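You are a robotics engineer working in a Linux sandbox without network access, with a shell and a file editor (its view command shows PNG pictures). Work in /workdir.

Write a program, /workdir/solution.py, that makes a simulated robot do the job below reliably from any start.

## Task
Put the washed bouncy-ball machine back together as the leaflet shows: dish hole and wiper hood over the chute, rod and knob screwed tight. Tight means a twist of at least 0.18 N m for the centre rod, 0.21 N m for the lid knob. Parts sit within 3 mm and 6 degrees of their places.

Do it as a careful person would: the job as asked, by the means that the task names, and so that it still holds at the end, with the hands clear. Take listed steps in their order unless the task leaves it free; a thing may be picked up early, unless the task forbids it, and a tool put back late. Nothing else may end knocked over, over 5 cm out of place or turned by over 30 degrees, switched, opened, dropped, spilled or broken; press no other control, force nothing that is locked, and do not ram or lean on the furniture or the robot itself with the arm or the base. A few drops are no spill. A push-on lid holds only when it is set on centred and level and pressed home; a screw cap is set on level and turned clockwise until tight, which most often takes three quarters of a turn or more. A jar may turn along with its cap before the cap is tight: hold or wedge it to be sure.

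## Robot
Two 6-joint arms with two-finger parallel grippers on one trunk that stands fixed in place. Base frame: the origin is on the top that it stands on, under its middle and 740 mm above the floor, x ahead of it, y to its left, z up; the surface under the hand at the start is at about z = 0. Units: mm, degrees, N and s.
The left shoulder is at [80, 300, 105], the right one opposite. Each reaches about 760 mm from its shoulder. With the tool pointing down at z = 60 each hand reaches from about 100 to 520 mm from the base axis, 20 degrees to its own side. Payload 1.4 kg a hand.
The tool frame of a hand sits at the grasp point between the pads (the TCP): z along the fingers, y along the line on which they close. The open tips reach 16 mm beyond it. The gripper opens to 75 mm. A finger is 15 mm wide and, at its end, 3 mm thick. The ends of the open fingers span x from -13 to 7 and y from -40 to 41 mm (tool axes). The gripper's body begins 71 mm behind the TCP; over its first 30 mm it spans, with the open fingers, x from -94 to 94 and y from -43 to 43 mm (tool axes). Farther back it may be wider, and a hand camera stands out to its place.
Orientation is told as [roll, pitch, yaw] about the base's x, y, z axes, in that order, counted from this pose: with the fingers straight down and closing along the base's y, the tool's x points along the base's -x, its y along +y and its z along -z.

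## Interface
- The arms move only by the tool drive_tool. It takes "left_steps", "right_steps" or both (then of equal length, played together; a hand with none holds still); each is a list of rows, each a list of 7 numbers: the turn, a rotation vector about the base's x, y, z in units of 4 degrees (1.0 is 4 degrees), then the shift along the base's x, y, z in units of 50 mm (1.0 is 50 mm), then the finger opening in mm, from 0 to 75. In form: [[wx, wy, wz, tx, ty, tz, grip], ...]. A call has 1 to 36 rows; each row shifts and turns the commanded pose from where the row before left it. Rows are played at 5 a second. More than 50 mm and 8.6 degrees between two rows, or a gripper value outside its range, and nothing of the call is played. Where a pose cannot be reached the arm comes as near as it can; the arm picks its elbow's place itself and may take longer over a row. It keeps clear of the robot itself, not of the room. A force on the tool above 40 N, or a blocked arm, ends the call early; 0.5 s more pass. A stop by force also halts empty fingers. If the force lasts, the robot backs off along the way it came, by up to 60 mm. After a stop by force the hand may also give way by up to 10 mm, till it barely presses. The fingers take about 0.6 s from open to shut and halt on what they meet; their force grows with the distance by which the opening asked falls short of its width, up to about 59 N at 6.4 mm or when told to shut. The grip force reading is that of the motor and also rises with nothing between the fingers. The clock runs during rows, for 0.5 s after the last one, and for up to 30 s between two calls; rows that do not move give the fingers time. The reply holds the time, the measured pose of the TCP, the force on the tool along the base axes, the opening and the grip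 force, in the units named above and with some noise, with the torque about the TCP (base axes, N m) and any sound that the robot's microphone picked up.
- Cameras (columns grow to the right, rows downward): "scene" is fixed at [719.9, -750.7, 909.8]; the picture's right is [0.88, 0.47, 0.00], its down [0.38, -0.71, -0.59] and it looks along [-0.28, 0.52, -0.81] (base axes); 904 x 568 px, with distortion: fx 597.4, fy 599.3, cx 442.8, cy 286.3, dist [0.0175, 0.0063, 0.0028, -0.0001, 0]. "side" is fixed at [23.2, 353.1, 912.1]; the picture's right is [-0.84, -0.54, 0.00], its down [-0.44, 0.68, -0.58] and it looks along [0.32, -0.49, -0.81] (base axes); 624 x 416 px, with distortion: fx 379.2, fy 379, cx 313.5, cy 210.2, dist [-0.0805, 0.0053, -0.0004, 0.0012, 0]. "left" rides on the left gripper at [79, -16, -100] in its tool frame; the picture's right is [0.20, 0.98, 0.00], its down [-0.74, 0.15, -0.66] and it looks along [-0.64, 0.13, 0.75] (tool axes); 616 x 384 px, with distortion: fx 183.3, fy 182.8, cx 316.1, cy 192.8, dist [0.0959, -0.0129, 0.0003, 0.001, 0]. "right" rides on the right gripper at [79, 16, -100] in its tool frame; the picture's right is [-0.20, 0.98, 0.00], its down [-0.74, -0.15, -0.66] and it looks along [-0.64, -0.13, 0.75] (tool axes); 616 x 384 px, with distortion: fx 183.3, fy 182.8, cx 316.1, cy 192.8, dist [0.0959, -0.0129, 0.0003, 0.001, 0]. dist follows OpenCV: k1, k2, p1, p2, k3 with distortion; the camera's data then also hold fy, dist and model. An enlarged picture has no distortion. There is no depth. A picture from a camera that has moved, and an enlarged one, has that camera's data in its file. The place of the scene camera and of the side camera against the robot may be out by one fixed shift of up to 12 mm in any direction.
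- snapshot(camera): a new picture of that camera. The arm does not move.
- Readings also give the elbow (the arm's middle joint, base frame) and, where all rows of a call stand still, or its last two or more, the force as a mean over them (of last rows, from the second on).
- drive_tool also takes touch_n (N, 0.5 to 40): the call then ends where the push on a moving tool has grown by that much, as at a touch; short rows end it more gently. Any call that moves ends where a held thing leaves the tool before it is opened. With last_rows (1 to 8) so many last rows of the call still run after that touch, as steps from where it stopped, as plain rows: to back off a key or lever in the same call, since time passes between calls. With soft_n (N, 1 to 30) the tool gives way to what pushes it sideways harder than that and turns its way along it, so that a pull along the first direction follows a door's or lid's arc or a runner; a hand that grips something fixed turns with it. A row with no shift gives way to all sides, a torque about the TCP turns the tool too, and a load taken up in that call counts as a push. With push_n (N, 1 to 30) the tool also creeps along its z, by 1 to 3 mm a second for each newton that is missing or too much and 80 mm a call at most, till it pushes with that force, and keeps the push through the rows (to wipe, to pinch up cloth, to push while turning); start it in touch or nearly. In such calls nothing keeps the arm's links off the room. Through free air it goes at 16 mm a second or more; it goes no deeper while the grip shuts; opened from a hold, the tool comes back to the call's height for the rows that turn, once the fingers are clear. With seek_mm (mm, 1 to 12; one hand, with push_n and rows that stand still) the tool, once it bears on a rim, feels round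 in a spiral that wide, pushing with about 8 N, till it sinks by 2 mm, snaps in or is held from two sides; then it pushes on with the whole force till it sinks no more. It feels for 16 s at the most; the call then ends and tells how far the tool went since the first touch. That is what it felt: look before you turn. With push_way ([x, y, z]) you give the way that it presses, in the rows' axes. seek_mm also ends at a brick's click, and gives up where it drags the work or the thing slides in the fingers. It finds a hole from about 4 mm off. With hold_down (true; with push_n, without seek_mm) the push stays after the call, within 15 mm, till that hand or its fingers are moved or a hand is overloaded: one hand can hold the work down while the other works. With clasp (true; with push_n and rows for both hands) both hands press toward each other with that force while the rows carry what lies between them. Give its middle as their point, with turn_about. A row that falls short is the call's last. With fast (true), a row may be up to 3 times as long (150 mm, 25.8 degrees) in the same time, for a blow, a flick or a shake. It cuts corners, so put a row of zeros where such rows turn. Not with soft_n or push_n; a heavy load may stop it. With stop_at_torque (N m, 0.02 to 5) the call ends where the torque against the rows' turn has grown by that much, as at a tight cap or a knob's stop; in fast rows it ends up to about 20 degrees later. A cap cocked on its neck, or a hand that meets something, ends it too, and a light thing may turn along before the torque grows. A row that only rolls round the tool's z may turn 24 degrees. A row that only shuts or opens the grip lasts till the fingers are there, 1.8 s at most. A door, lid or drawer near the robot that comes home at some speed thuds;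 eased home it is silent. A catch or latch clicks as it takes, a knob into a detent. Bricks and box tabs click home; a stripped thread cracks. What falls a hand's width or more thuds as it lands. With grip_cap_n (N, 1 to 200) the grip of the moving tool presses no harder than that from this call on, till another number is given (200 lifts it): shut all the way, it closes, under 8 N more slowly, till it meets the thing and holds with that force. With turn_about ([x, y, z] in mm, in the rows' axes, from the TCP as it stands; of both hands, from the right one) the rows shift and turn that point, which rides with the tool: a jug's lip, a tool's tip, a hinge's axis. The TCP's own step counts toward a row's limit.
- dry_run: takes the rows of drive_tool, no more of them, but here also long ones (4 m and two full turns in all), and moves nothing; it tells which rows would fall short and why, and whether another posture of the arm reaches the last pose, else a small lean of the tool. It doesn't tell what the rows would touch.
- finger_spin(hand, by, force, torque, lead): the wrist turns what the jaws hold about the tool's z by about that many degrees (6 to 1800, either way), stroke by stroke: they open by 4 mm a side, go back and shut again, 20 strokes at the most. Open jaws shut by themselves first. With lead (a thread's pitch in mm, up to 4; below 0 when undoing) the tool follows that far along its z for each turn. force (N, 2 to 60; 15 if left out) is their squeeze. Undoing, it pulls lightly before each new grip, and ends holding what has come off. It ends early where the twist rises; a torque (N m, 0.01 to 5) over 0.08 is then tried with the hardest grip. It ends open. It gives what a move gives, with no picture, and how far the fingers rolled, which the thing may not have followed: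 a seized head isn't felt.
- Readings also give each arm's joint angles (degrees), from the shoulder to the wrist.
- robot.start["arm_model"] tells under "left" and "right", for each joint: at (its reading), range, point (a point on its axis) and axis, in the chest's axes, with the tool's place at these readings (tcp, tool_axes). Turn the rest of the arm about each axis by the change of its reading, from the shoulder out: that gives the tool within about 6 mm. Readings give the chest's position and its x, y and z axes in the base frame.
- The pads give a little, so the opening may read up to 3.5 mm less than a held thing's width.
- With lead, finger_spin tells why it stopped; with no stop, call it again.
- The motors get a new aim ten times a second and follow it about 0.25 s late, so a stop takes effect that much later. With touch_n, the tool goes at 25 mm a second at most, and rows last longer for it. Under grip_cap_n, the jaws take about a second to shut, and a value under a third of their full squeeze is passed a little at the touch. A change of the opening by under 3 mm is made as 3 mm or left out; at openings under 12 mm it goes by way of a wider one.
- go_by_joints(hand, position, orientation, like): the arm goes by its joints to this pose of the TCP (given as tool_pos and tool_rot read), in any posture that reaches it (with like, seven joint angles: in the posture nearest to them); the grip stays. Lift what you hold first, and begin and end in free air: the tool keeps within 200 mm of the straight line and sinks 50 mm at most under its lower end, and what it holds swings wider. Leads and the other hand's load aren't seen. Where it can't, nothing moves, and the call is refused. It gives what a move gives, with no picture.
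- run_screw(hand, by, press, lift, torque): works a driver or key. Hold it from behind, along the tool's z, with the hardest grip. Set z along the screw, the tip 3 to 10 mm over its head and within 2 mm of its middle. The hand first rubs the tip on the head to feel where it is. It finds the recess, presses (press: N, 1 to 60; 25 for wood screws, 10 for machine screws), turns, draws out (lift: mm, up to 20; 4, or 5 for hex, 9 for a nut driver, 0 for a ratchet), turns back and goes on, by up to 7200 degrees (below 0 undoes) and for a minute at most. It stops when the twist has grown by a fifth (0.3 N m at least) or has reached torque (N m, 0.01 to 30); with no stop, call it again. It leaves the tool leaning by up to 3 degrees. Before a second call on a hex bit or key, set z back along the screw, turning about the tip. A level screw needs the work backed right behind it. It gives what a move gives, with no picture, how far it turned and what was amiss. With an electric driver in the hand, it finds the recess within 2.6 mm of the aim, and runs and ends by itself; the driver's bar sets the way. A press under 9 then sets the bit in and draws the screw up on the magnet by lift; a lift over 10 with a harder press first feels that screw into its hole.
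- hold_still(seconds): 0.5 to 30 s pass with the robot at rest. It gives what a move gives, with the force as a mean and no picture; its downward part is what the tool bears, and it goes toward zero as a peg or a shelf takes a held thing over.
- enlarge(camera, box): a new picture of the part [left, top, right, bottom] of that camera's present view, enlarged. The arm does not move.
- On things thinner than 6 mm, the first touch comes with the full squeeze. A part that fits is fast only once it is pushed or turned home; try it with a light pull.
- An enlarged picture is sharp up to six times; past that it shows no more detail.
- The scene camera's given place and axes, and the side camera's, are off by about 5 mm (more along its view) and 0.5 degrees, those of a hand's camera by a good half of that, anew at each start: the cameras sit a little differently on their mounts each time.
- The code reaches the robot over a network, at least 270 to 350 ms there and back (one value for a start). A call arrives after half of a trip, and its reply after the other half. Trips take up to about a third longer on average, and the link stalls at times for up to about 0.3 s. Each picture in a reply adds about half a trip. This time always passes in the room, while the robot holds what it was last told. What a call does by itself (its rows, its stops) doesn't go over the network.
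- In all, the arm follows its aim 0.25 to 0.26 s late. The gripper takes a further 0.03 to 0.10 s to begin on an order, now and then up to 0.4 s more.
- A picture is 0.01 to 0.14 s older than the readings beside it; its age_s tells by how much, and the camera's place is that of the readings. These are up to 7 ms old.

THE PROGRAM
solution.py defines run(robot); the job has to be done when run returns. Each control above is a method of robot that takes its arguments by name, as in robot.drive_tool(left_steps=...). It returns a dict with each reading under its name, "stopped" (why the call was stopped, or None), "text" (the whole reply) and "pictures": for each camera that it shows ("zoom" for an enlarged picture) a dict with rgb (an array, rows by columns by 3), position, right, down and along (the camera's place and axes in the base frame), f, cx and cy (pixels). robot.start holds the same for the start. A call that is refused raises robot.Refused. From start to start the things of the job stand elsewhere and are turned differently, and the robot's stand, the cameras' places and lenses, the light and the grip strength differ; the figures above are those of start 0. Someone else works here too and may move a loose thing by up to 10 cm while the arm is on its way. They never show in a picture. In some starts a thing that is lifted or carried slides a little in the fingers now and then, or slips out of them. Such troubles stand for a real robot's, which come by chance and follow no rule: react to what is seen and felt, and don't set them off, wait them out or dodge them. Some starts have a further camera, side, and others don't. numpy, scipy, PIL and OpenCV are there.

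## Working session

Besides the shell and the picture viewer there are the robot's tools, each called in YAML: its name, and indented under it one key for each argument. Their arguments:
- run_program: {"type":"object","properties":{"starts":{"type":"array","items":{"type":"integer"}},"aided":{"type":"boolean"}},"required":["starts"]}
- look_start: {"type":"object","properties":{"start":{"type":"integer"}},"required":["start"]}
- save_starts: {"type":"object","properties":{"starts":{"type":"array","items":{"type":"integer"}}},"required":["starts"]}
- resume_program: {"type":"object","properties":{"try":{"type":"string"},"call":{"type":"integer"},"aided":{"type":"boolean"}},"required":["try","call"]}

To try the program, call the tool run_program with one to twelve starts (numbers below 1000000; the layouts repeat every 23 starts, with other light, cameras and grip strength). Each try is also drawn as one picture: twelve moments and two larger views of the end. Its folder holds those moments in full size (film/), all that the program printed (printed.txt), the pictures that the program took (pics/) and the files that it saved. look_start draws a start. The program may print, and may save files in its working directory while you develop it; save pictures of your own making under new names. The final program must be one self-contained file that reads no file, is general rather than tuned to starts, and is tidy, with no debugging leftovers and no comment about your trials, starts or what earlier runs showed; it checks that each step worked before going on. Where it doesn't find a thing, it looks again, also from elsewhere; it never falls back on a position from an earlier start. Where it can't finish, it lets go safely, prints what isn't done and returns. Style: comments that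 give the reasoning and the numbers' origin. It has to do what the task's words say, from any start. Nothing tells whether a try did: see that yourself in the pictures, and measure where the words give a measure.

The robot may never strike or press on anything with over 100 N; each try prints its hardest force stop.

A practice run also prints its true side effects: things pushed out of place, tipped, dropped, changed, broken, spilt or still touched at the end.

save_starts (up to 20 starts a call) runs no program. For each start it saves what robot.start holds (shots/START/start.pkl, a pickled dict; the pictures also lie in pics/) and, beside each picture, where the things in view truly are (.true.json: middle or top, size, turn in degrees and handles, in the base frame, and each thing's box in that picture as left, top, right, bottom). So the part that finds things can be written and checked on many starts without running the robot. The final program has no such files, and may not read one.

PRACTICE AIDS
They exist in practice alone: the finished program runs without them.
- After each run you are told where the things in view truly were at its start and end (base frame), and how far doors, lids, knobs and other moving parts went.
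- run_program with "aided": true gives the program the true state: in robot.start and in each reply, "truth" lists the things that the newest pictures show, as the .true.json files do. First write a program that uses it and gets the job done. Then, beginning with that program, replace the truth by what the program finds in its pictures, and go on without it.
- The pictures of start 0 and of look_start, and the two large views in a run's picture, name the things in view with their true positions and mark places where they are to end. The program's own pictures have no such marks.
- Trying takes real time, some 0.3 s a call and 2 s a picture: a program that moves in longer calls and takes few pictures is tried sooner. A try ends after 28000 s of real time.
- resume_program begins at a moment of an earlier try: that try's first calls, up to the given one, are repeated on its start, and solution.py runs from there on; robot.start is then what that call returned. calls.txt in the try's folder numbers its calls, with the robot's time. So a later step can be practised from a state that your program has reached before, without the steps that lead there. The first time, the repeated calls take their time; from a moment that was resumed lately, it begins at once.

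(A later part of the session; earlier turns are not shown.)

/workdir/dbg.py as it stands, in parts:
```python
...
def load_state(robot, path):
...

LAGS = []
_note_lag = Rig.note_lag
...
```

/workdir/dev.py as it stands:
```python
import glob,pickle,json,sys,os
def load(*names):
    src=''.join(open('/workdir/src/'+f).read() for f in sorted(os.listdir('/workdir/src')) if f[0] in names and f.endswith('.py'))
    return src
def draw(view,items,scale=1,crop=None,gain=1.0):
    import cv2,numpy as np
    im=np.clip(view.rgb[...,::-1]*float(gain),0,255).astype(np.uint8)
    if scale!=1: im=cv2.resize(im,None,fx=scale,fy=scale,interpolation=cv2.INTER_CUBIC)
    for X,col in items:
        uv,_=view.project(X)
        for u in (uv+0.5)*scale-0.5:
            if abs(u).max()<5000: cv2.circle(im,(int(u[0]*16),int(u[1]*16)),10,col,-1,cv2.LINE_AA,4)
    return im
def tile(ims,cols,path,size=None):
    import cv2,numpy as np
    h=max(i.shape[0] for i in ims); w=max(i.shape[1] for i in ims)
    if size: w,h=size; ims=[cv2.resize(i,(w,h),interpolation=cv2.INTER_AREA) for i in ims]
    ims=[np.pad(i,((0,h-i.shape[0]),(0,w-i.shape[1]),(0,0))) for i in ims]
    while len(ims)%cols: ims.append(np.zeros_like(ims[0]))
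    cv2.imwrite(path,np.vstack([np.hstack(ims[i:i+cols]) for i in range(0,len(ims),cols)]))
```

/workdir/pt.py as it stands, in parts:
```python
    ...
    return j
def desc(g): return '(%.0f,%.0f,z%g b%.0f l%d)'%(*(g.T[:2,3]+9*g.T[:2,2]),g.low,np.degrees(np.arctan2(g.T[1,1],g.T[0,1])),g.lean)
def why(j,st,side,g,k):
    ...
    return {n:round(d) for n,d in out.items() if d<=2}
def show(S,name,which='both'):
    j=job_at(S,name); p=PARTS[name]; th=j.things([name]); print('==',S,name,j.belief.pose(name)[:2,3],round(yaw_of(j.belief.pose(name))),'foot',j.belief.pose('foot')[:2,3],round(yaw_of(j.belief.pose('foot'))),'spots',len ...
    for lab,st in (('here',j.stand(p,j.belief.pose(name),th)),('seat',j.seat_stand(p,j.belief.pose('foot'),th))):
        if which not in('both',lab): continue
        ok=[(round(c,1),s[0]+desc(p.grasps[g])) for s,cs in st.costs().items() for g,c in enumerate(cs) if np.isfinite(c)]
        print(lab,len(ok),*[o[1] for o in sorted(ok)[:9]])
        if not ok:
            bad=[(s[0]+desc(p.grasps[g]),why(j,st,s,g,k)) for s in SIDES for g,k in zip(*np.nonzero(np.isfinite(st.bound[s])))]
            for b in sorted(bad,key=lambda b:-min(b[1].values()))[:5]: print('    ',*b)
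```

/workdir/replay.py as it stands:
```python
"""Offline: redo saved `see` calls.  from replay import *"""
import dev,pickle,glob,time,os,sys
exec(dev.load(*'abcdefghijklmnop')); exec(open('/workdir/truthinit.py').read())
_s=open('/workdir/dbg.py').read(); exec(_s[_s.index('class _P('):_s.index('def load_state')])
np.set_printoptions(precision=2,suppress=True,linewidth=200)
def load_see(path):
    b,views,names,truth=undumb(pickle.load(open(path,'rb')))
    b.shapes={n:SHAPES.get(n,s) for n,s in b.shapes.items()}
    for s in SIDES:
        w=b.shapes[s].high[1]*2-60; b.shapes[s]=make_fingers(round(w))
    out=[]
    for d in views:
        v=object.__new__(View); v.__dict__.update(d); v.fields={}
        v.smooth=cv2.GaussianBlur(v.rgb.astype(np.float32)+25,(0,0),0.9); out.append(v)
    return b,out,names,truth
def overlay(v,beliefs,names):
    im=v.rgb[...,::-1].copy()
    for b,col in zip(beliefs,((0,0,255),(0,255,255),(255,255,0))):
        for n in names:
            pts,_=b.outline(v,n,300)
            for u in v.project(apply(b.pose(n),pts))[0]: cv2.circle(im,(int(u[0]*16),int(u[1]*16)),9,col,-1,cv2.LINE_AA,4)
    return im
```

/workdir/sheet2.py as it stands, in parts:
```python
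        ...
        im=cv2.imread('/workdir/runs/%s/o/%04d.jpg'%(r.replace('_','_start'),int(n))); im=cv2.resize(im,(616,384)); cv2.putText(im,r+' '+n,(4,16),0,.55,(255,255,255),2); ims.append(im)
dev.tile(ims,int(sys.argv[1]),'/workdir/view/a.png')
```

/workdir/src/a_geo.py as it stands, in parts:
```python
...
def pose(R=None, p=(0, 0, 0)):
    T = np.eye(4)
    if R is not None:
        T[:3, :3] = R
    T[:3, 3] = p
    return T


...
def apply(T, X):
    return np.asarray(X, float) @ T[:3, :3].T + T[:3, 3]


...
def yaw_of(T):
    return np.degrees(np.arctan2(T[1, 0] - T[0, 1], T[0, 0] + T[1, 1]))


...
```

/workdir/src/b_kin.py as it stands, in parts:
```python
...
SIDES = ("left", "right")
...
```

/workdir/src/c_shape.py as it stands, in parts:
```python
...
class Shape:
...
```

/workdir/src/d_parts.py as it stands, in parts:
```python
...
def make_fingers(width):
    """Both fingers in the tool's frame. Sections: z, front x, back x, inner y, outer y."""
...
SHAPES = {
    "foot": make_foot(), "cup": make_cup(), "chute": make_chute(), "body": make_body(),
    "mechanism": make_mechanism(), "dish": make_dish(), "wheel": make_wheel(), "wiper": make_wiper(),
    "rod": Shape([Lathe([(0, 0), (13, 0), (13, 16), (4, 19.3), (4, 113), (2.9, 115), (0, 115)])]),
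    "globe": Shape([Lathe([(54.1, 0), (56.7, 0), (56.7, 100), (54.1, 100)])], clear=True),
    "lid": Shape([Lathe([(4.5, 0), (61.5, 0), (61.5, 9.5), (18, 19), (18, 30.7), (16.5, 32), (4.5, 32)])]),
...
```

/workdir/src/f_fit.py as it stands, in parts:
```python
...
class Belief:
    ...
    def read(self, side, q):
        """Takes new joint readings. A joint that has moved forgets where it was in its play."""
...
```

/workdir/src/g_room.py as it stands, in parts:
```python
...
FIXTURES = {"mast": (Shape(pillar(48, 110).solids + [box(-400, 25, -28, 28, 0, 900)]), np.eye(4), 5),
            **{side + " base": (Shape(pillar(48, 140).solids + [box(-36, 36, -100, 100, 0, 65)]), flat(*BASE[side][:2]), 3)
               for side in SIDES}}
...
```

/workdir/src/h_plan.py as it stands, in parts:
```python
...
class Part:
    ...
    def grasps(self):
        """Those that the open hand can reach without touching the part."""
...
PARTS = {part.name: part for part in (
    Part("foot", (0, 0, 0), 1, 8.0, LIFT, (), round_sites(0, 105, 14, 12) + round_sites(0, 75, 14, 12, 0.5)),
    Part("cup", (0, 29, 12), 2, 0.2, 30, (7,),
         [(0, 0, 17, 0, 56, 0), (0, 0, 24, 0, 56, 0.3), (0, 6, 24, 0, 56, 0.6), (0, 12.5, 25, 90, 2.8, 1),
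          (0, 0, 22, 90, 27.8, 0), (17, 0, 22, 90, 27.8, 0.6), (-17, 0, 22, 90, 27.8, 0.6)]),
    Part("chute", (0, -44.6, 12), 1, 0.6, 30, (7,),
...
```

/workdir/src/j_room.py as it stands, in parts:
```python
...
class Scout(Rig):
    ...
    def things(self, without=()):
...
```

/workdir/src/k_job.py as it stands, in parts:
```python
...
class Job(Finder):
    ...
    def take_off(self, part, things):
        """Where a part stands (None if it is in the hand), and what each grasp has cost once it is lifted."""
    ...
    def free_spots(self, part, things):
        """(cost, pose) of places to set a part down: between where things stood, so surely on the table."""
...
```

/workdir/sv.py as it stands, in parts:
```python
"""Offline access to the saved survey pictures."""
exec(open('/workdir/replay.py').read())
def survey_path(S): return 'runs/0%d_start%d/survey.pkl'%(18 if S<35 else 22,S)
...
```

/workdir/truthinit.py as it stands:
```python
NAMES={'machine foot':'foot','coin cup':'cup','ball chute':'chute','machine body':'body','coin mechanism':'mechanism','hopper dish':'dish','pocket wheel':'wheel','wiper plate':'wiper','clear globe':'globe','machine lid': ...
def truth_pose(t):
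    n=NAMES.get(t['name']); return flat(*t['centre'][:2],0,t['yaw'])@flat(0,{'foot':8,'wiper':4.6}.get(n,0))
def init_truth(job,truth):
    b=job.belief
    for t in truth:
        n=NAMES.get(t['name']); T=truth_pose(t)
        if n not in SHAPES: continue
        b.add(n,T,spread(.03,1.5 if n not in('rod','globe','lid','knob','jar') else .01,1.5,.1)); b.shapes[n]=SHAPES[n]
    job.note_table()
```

```bash
cd /workdir
cat > st.py <<'E'
exec(open('replay.py').read()); exec(_s[_s.index('def load_state'):_s.index('LAGS = []')])
_p=open('pt.py').read(); exec(_p[_p.index('def desc'):_p.index('def show')])
np.set_printoptions(precision=1,suppress=True,linewidth=200)
def state(run,k=-1):
    fs=sorted(glob.glob('runs/%s/state_*.pkl'%run)); f=fs[k] if k<20 else 'runs/%s/state_%04d.pkl'%(run,k)
    j=load_state(None,f); j.truth=pickle.load(open(f,'rb'))[1]
    for s in SIDES: j.belief.shapes[s]=make_fingers(40)
    return j
def top(j,path='view/a.png',extra=()):
    im=np.full((900,1500,3),255,np.uint8); px=lambda X:np.int32(np.c_[750-X[:,1],750-X[:,0]])
    def draw(sh,T,col,lab=''):
        X=apply(T,sh.corners); cv2.polylines(im,[cv2.convexHull(px(X))],True,col,1)
        if lab: cv2.putText(im,lab,tuple(px(T[None,:3,3])[0]),0,.4,col)
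    for n,(sh,T,p) in {**FIXTURES,**j.things()}.items(): draw(sh,T,(0,0,0),n[:4])
    F=j.belief.pose('foot'); cv2.line(im,*map(tuple,px(apply(F,np.array([[0,0,0],[0,-85,0.]])))),(0,0,255),2)
    draw(j.table if hasattr(j.table,'corners') else Shape([j.table]),np.eye(4),(0,160,0))
    for T in extra: draw(SHAPES['foot'],T,(255,120,0))
    cv2.imwrite(path,im); return im
E
cat > /tmp/t.py <<'E'
exec(open('st.py').read())
ims=[]
for run,k in (('023_start70',0),('023_start70',90),('023_start82',-1)):
    j=state(run,k); j.held=None; part=PARTS['foot']; things=j.things(j.machine); t=time.time()
    here,before=j.take_off(part,things); spots=j.free_spots(part,things)
    print(run,k,j.belief.pose('foot')[:2,3],yaw_of(j.belief.pose('foot')),'spots',len(spots),{s:[desc(part.grasps[g]) for g in np.argsort(c)[:4] if np.isfinite(c[g])]+[int(np.isfinite(c).sum())] for s,c in before.items()},'%.0fs'%(time.time()-t))
    ims.append(cv2.resize(top(j,extra=[T for c,T in spots]),None,fx=.6,fy=.6,interpolation=cv2.INTER_AREA))
cv2.imwrite('view/a.png',np.vstack([np.hstack(ims[:2]),np.hstack([ims[2],ims[2]*0])]))
E
python3 - < /tmp/t.py
```

```text
023_start70 0 [178.7 -57.4] 152.14515082117853 spots 210 {'left': ['(0,0,z105 b-165 l20)', '(0,0,z105 b-150 l20)', '(0,0,z105 b-120 l20)', '(0,0,z105 b-135 l20)', 95], 'right': ['(0,0,z105 b0 l10)', '(0,0,z105 b30 l10)', '(0,0,z105 b-30 l10)', '(0,0,z105 b-15 l10)', 142]} 3s
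023_start70 90 [  97.7 -114.4] 156.46738490188835 spots 198 {'left': ['(0,0,z105 b165 l28)', '(0,0,z105 b180 l28)', '(0,0,z105 b-165 l28)', '(0,0,z105 b-165 l36)', 72], 'right': ['(0,0,z105 b15 l10)', '(0,0,z105 b0 l10)', '(0,0,z105 b30 l10)', '(0,0,z105 b30 l20)', 96]} 1s
023_start82 -1 [173.2 337.6] 90.33061613318046 spots 72 {'left': [0], 'right': ['(0,0,z105 b135 l84)', '(0,0,z105 b105 l68)', '(0,0,z105 b120 l68)', '(0,0,z105 b120 l76)', 7]} 0s
```

View /workdir/view/a.png

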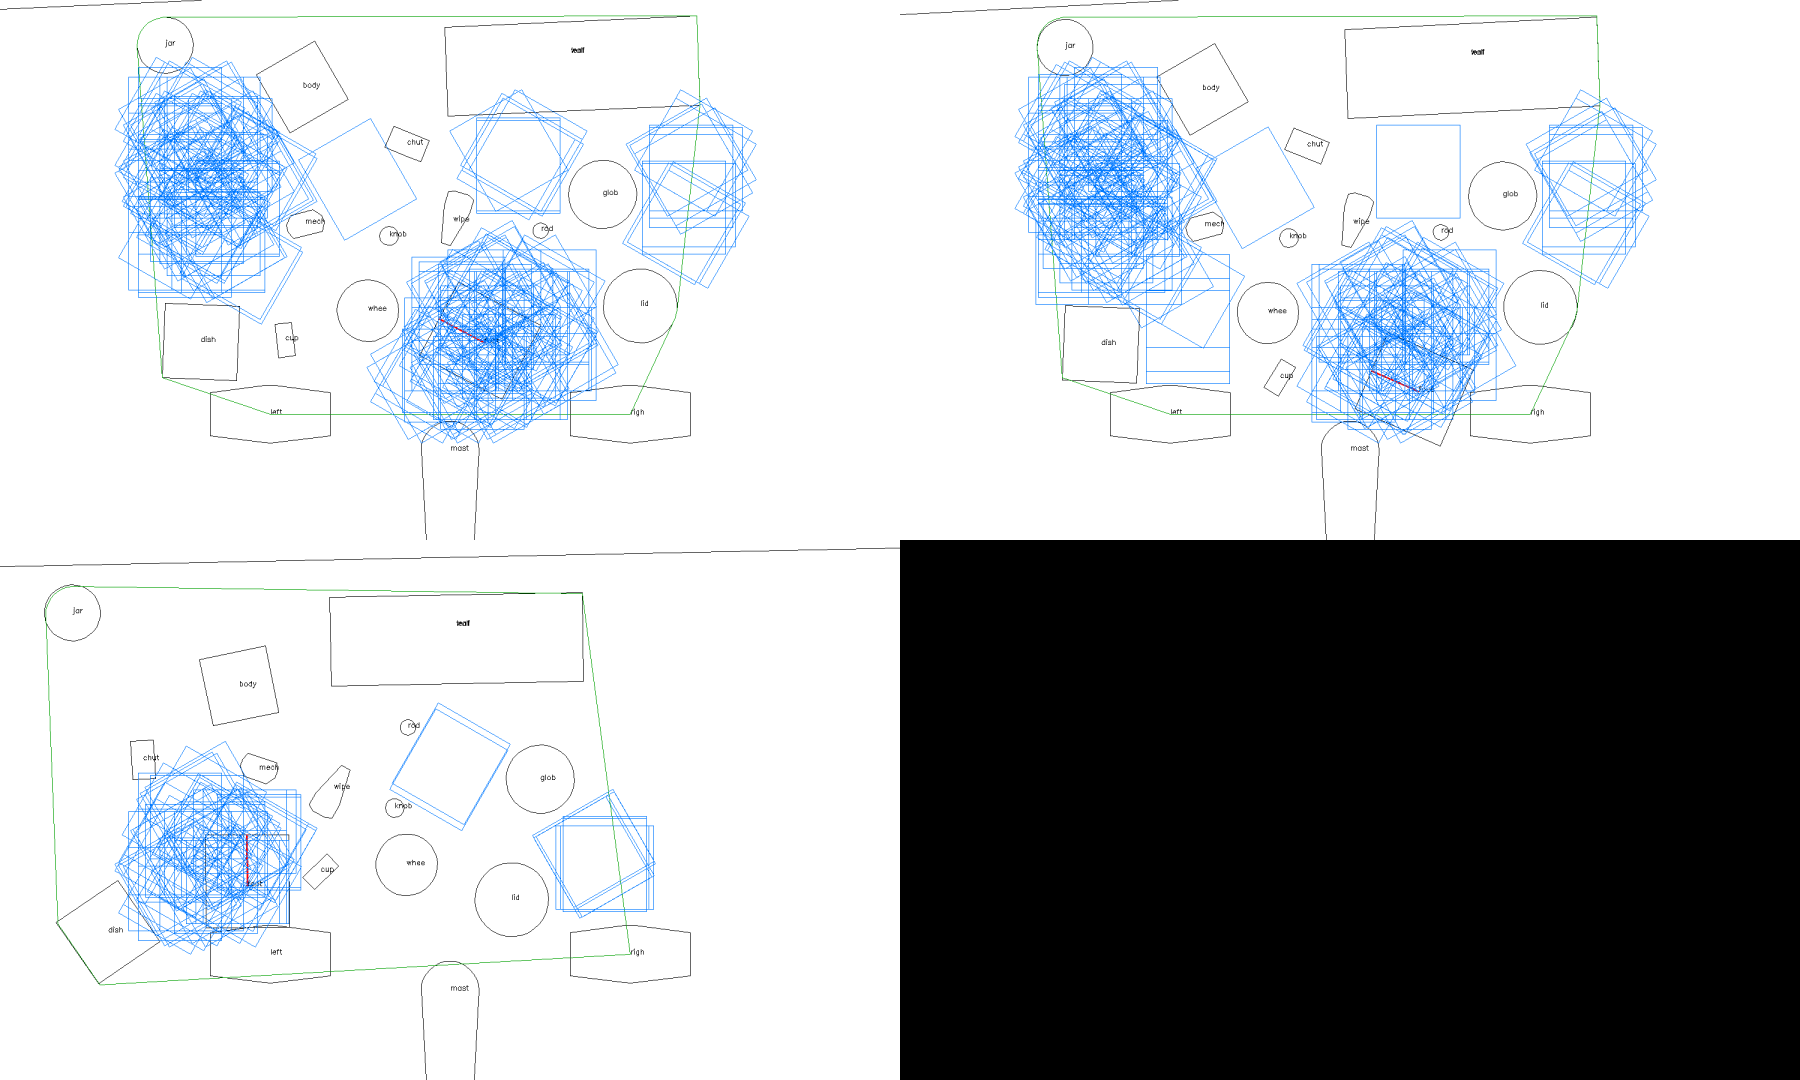

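```bash
cd /workdir; for f in runs/0{1,2}*/log.txt; do grep -H -B400 -A1 "FIND(truth)\|>> find" $f | grep -a ">> pick\|>> insert\|>> tighten\|>> put_d\|FIND\|>> find\|moved by" | grep -B1 -A1 "FIND\|>> find" | cut -c1-110 | head -6; done 2>/dev/null | grep -v "^--" | cut -c6-; grep -c "!! TROUBLE" runs/023_*/log.txt | tr '\n' ' '; grep "!! TROUBLE" runs/023_*/log.txt | cut -c1-200
```

```text
017_start16/log.txt->> pick #56 chute
017_start16/log.txt:>> FIND(truth) chute
017_start16/log.txt-   moved by [ 0.33 -1.67]
017_start4/log.txt->> pick #48 chute
017_start4/log.txt:>> FIND(truth) globe
017_start4/log.txt-   moved by [1.3  0.62]
017_start4/log.txt->> pick #57 chute
017_start4/log.txt:>> FIND(truth) globe
017_start4/log.txt-   moved by [0. 0.]
017_start5/log.txt->> pick #50 chute
017_start5/log.txt:>> FIND(truth) chute
017_start5/log.txt-   moved by [-0.96 -1.66]
017_start5/log.txt->> pick #57 chute
017_start5/log.txt:>> FIND(truth) body
017_start5/log.txt-   moved by [-0.34 -0.12]
017_start9/log.txt->> pick #15 cup
017_start9/log.txt:>> FIND(truth) dish
017_start9/log.txt-   moved by [ 0.44 -1.14]
017_start9/log.txt:>> FIND(truth) jar
017_start9/log.txt-   moved by [ 1.58 -1.79]
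017_start9/log.txt->> pick #30 cup
018_start29/log.txt->> pick #88 rod
018_start29/log.txt:>> FIND(truth) globe
018_start29/log.txt-   moved by [-0.16 12.02]
022_start35/log.txt->> pick #125 cup
022_start35/log.txt:>> FIND(truth) wheel
022_start35/log.txt-   moved by [ 0.76  0.91 -0.4 ] {'name': 'pocket wheel', 'centre': [245.0, -344.0, 12
022_start35/log.txt:>> FIND(truth) globe
022_start35/log.txt-   moved by [ 0.36  0.73 -0.  ] {'name': 'clear globe', 'centre': [465.0, -459.0, 50.
022_start35/log.txt:>> FIND(truth) lid
022_start36/log.txt->> pick #155 chute
022_start36/log.txt:>> FIND(truth) chute
022_start36/log.txt-   moved by [ 11.84 -52.24   0.  ] {'name': 'ball chute', 'centre': [371.0, -52.0, 17
022_start37/log.txt->> pick #90 cup
022_start37/log.txt:>> FIND(truth) cup
022_start37/log.txt-   moved by [  6.   -17.04  -0.02] {'name': 'coin cup', 'centre': [254.0, 182.0, 18.0
022_start37/log.txt->> pick #97 cup
022_start37/log.txt:>> FIND(truth) body
022_start37/log.txt-   moved by [ 16.02 -28.46  -0.16] {'name': 'machine body', 'centre': [509.0, 301.0, 
022_start38/log.txt->> pick #278 mechanism
022_start38/log.txt:>> FIND(truth) mechanism
022_start38/log.txt-   moved by [45.34 75.44 -0.08] {'name': 'coin mechanism', 'centre': [397.0, 113.0, 2
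022_start39/log.txt->> insert #100 cup
022_start39/log.txt:>> FIND(truth) foot
022_start39/log.txt-   moved by [-80.58 -25.35   0.14] {'name': 'machine foot', 'centre': [263.0, -75.0, 
022_start39/log.txt->> insert #220 cup
022_start39/log.txt:>> FIND(truth) wheel
022_start40/log.txt->> pick #120 cup
022_start40/log.txt:>> FIND(truth) foot
022_start40/log.txt-   moved by [  0.74 -18.06   0.24] {'name': 'machine foot', 'centre': [261.0, 23.0, 8
022_start40/log.txt:>> FIND(truth) body
022_start40/log.txt-   moved by [-5.06 -1.63  0.02] {'name': 'machine body', 'centre': [448.0, 326.0, 50.
022_start40/log.txt:>> FIND(truth) mechanism
022_start41/log.txt->> insert #987 lid
022_start41/log.txt:>> FIND(truth) lid
022_start41/log.txt-   moved by [ -10.76   -7.24 -117.62] {'name': 'machine lid', 'centre': [254.0, -418.
022_start42/log.txt->> pick #276 body
022_start42/log.txt:>> FIND(truth) body
022_start42/log.txt-   moved by [ 2.11 17.95  0.  ] {'name': 'machine body', 'centre': [147.0, -135.0, 72
022_start43/log.txt->> pick #252 chute
022_start43/log.txt:>> FIND(truth) lid
022_start43/log.txt-   moved by [0.71 0.46 0.18] {'name': 'machine lid', 'centre': [84.0, -489.0, 16.0], 
022_start43/log.txt:>> FIND(truth) rod
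022_start43/log.txt-   moved by [0.22 1.04 0.12] {'name': 'centre rod', 'centre': [472.0, -400.0, 58.0], 
022_start43/log.txt->> pick #266 chute
022_start44/log.txt->> pick #114 cup
022_start44/log.txt:>> FIND(truth) rod
022_start44/log.txt-   moved by [0.7  0.37 0.05] {'name': 'centre rod', 'centre': [454.0, -309.0, 58.0], 
022_start44/log.txt->> pick #123 cup
022_start44/log.txt:>> FIND(truth) rod
022_start44/log.txt-   moved by [0. 0. 0.] {'name': 'centre rod', 'centre': [454.0, -309.0, 58.0], 'size'
022_start45/log.txt->> pick #89 cup
022_start45/log.txt:>> FIND(truth) foot
022_start45/log.txt-   moved by [ 0.02 -0.17  0.06] {'name': 'machine foot', 'centre': [302.0, 194.0, 82.
022_start45/log.txt->> insert #113 cup
022_start45/log.txt:>> FIND(truth) body
023_start70/log.txt->> pick #83 cup
023_start70/log.txt:>> find #88 right foot
023_start71/log.txt->> pick #404 wheel
023_start71/log.txt:>> find #412 left wheel
023_start73/log.txt->> pick #192 mechanism
023_start73/log.txt:>> find #199 right mechanism
023_start76/log.txt->> insert #629 lid
023_start76/log.txt:>> find #632 left lid
023_start78/log.txt->> pick #39 cup
023_start78/log.txt:>> find #41 left cup
023_start82/log.txt->> pick #94 foot
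023_start82/log.txt:>> find #96 left foot
runs/023_start69/log.txt:0 runs/023_start70/log.txt:2 runs/023_start71/log.txt:5 runs/023_start72/log.txt:0 runs/023_start73/log.txt:2 runs/023_start74/log.txt:1 runs/023_start76/log.txt:1 runs/023_start78/log.txt:1 runs/023_start82/log.txt:2 runs/023_start83/log.txt:0 runs/023_start85/log.txt:2 runs/023_start87/log.txt:0 runs/023_start70/log.txt:!! TROUBLE in approach: Moved('foot')
runs/023_start70/log.txt:!! TROUBLE in next_leg: Stuck('no grasp reaches both the mechanism and its seat')
runs/023_start71/log.txt:!! TROUBLE in pick: Trouble('the left hand was stopped: out of reach')
runs/023_start71/log.txt:!! TROUBLE in pick: Trouble('the left hand was stopped: out of reach')
runs/023_start71/log.txt:!! TROUBLE in pick: Trouble('lost sight of the wheel')
runs/023_start71/log.txt:!! TROUBLE in pick: Trouble('missed the wheel')
runs/023_start71/log.txt:!! TROUBLE in insert: Trouble("the wheel doesn't go in")
runs/023_start73/log.txt:!! TROUBLE in pick: Trouble('lost sight of the mechanism')
runs/023_start73/log.txt:!! TROUBLE in approach: Moved('dish')
runs/023_start74/log.txt:!! TROUBLE in approach: Moved('dish')
runs/023_start76/log.txt:!! TROUBLE in approach: Trouble('the left arm was stopped on its way: stopped in row 21 (left hand): the held thing left the tool; the commanded pose is now the measured one')
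runs/023_start78/log.txt:!! TROUBLE in approach: Moved('cup')
runs/023_start82/log.txt:!! TROUBLE in approach: Moved('foot')
runs/023_start82/log.txt:!! TROUBLE in next_leg: Stuck('no grasp reaches both the cup and its seat')
runs/023_start85/log.txt:!! TROUBLE in insert: Trouble('lost sight of the machine')
runs/023_start85/log.txt:!! TROUBLE in insert: Trouble("the chute doesn't go in")
```

```bash
cd /workdir; wc -l src/*.py
```

```text
    84 src/a_geo.py
    97 src/b_kin.py
   139 src/c_shape.py
   101 src/d_parts.py
   100 src/e_view.py
   246 src/f_fit.py
   180 src/g_room.py
   137 src/h_plan.py
   162 src/i_rig.py
   192 src/j_room.py
   269 src/jj_find.py
   486 src/k_job.py
  2193 total
```

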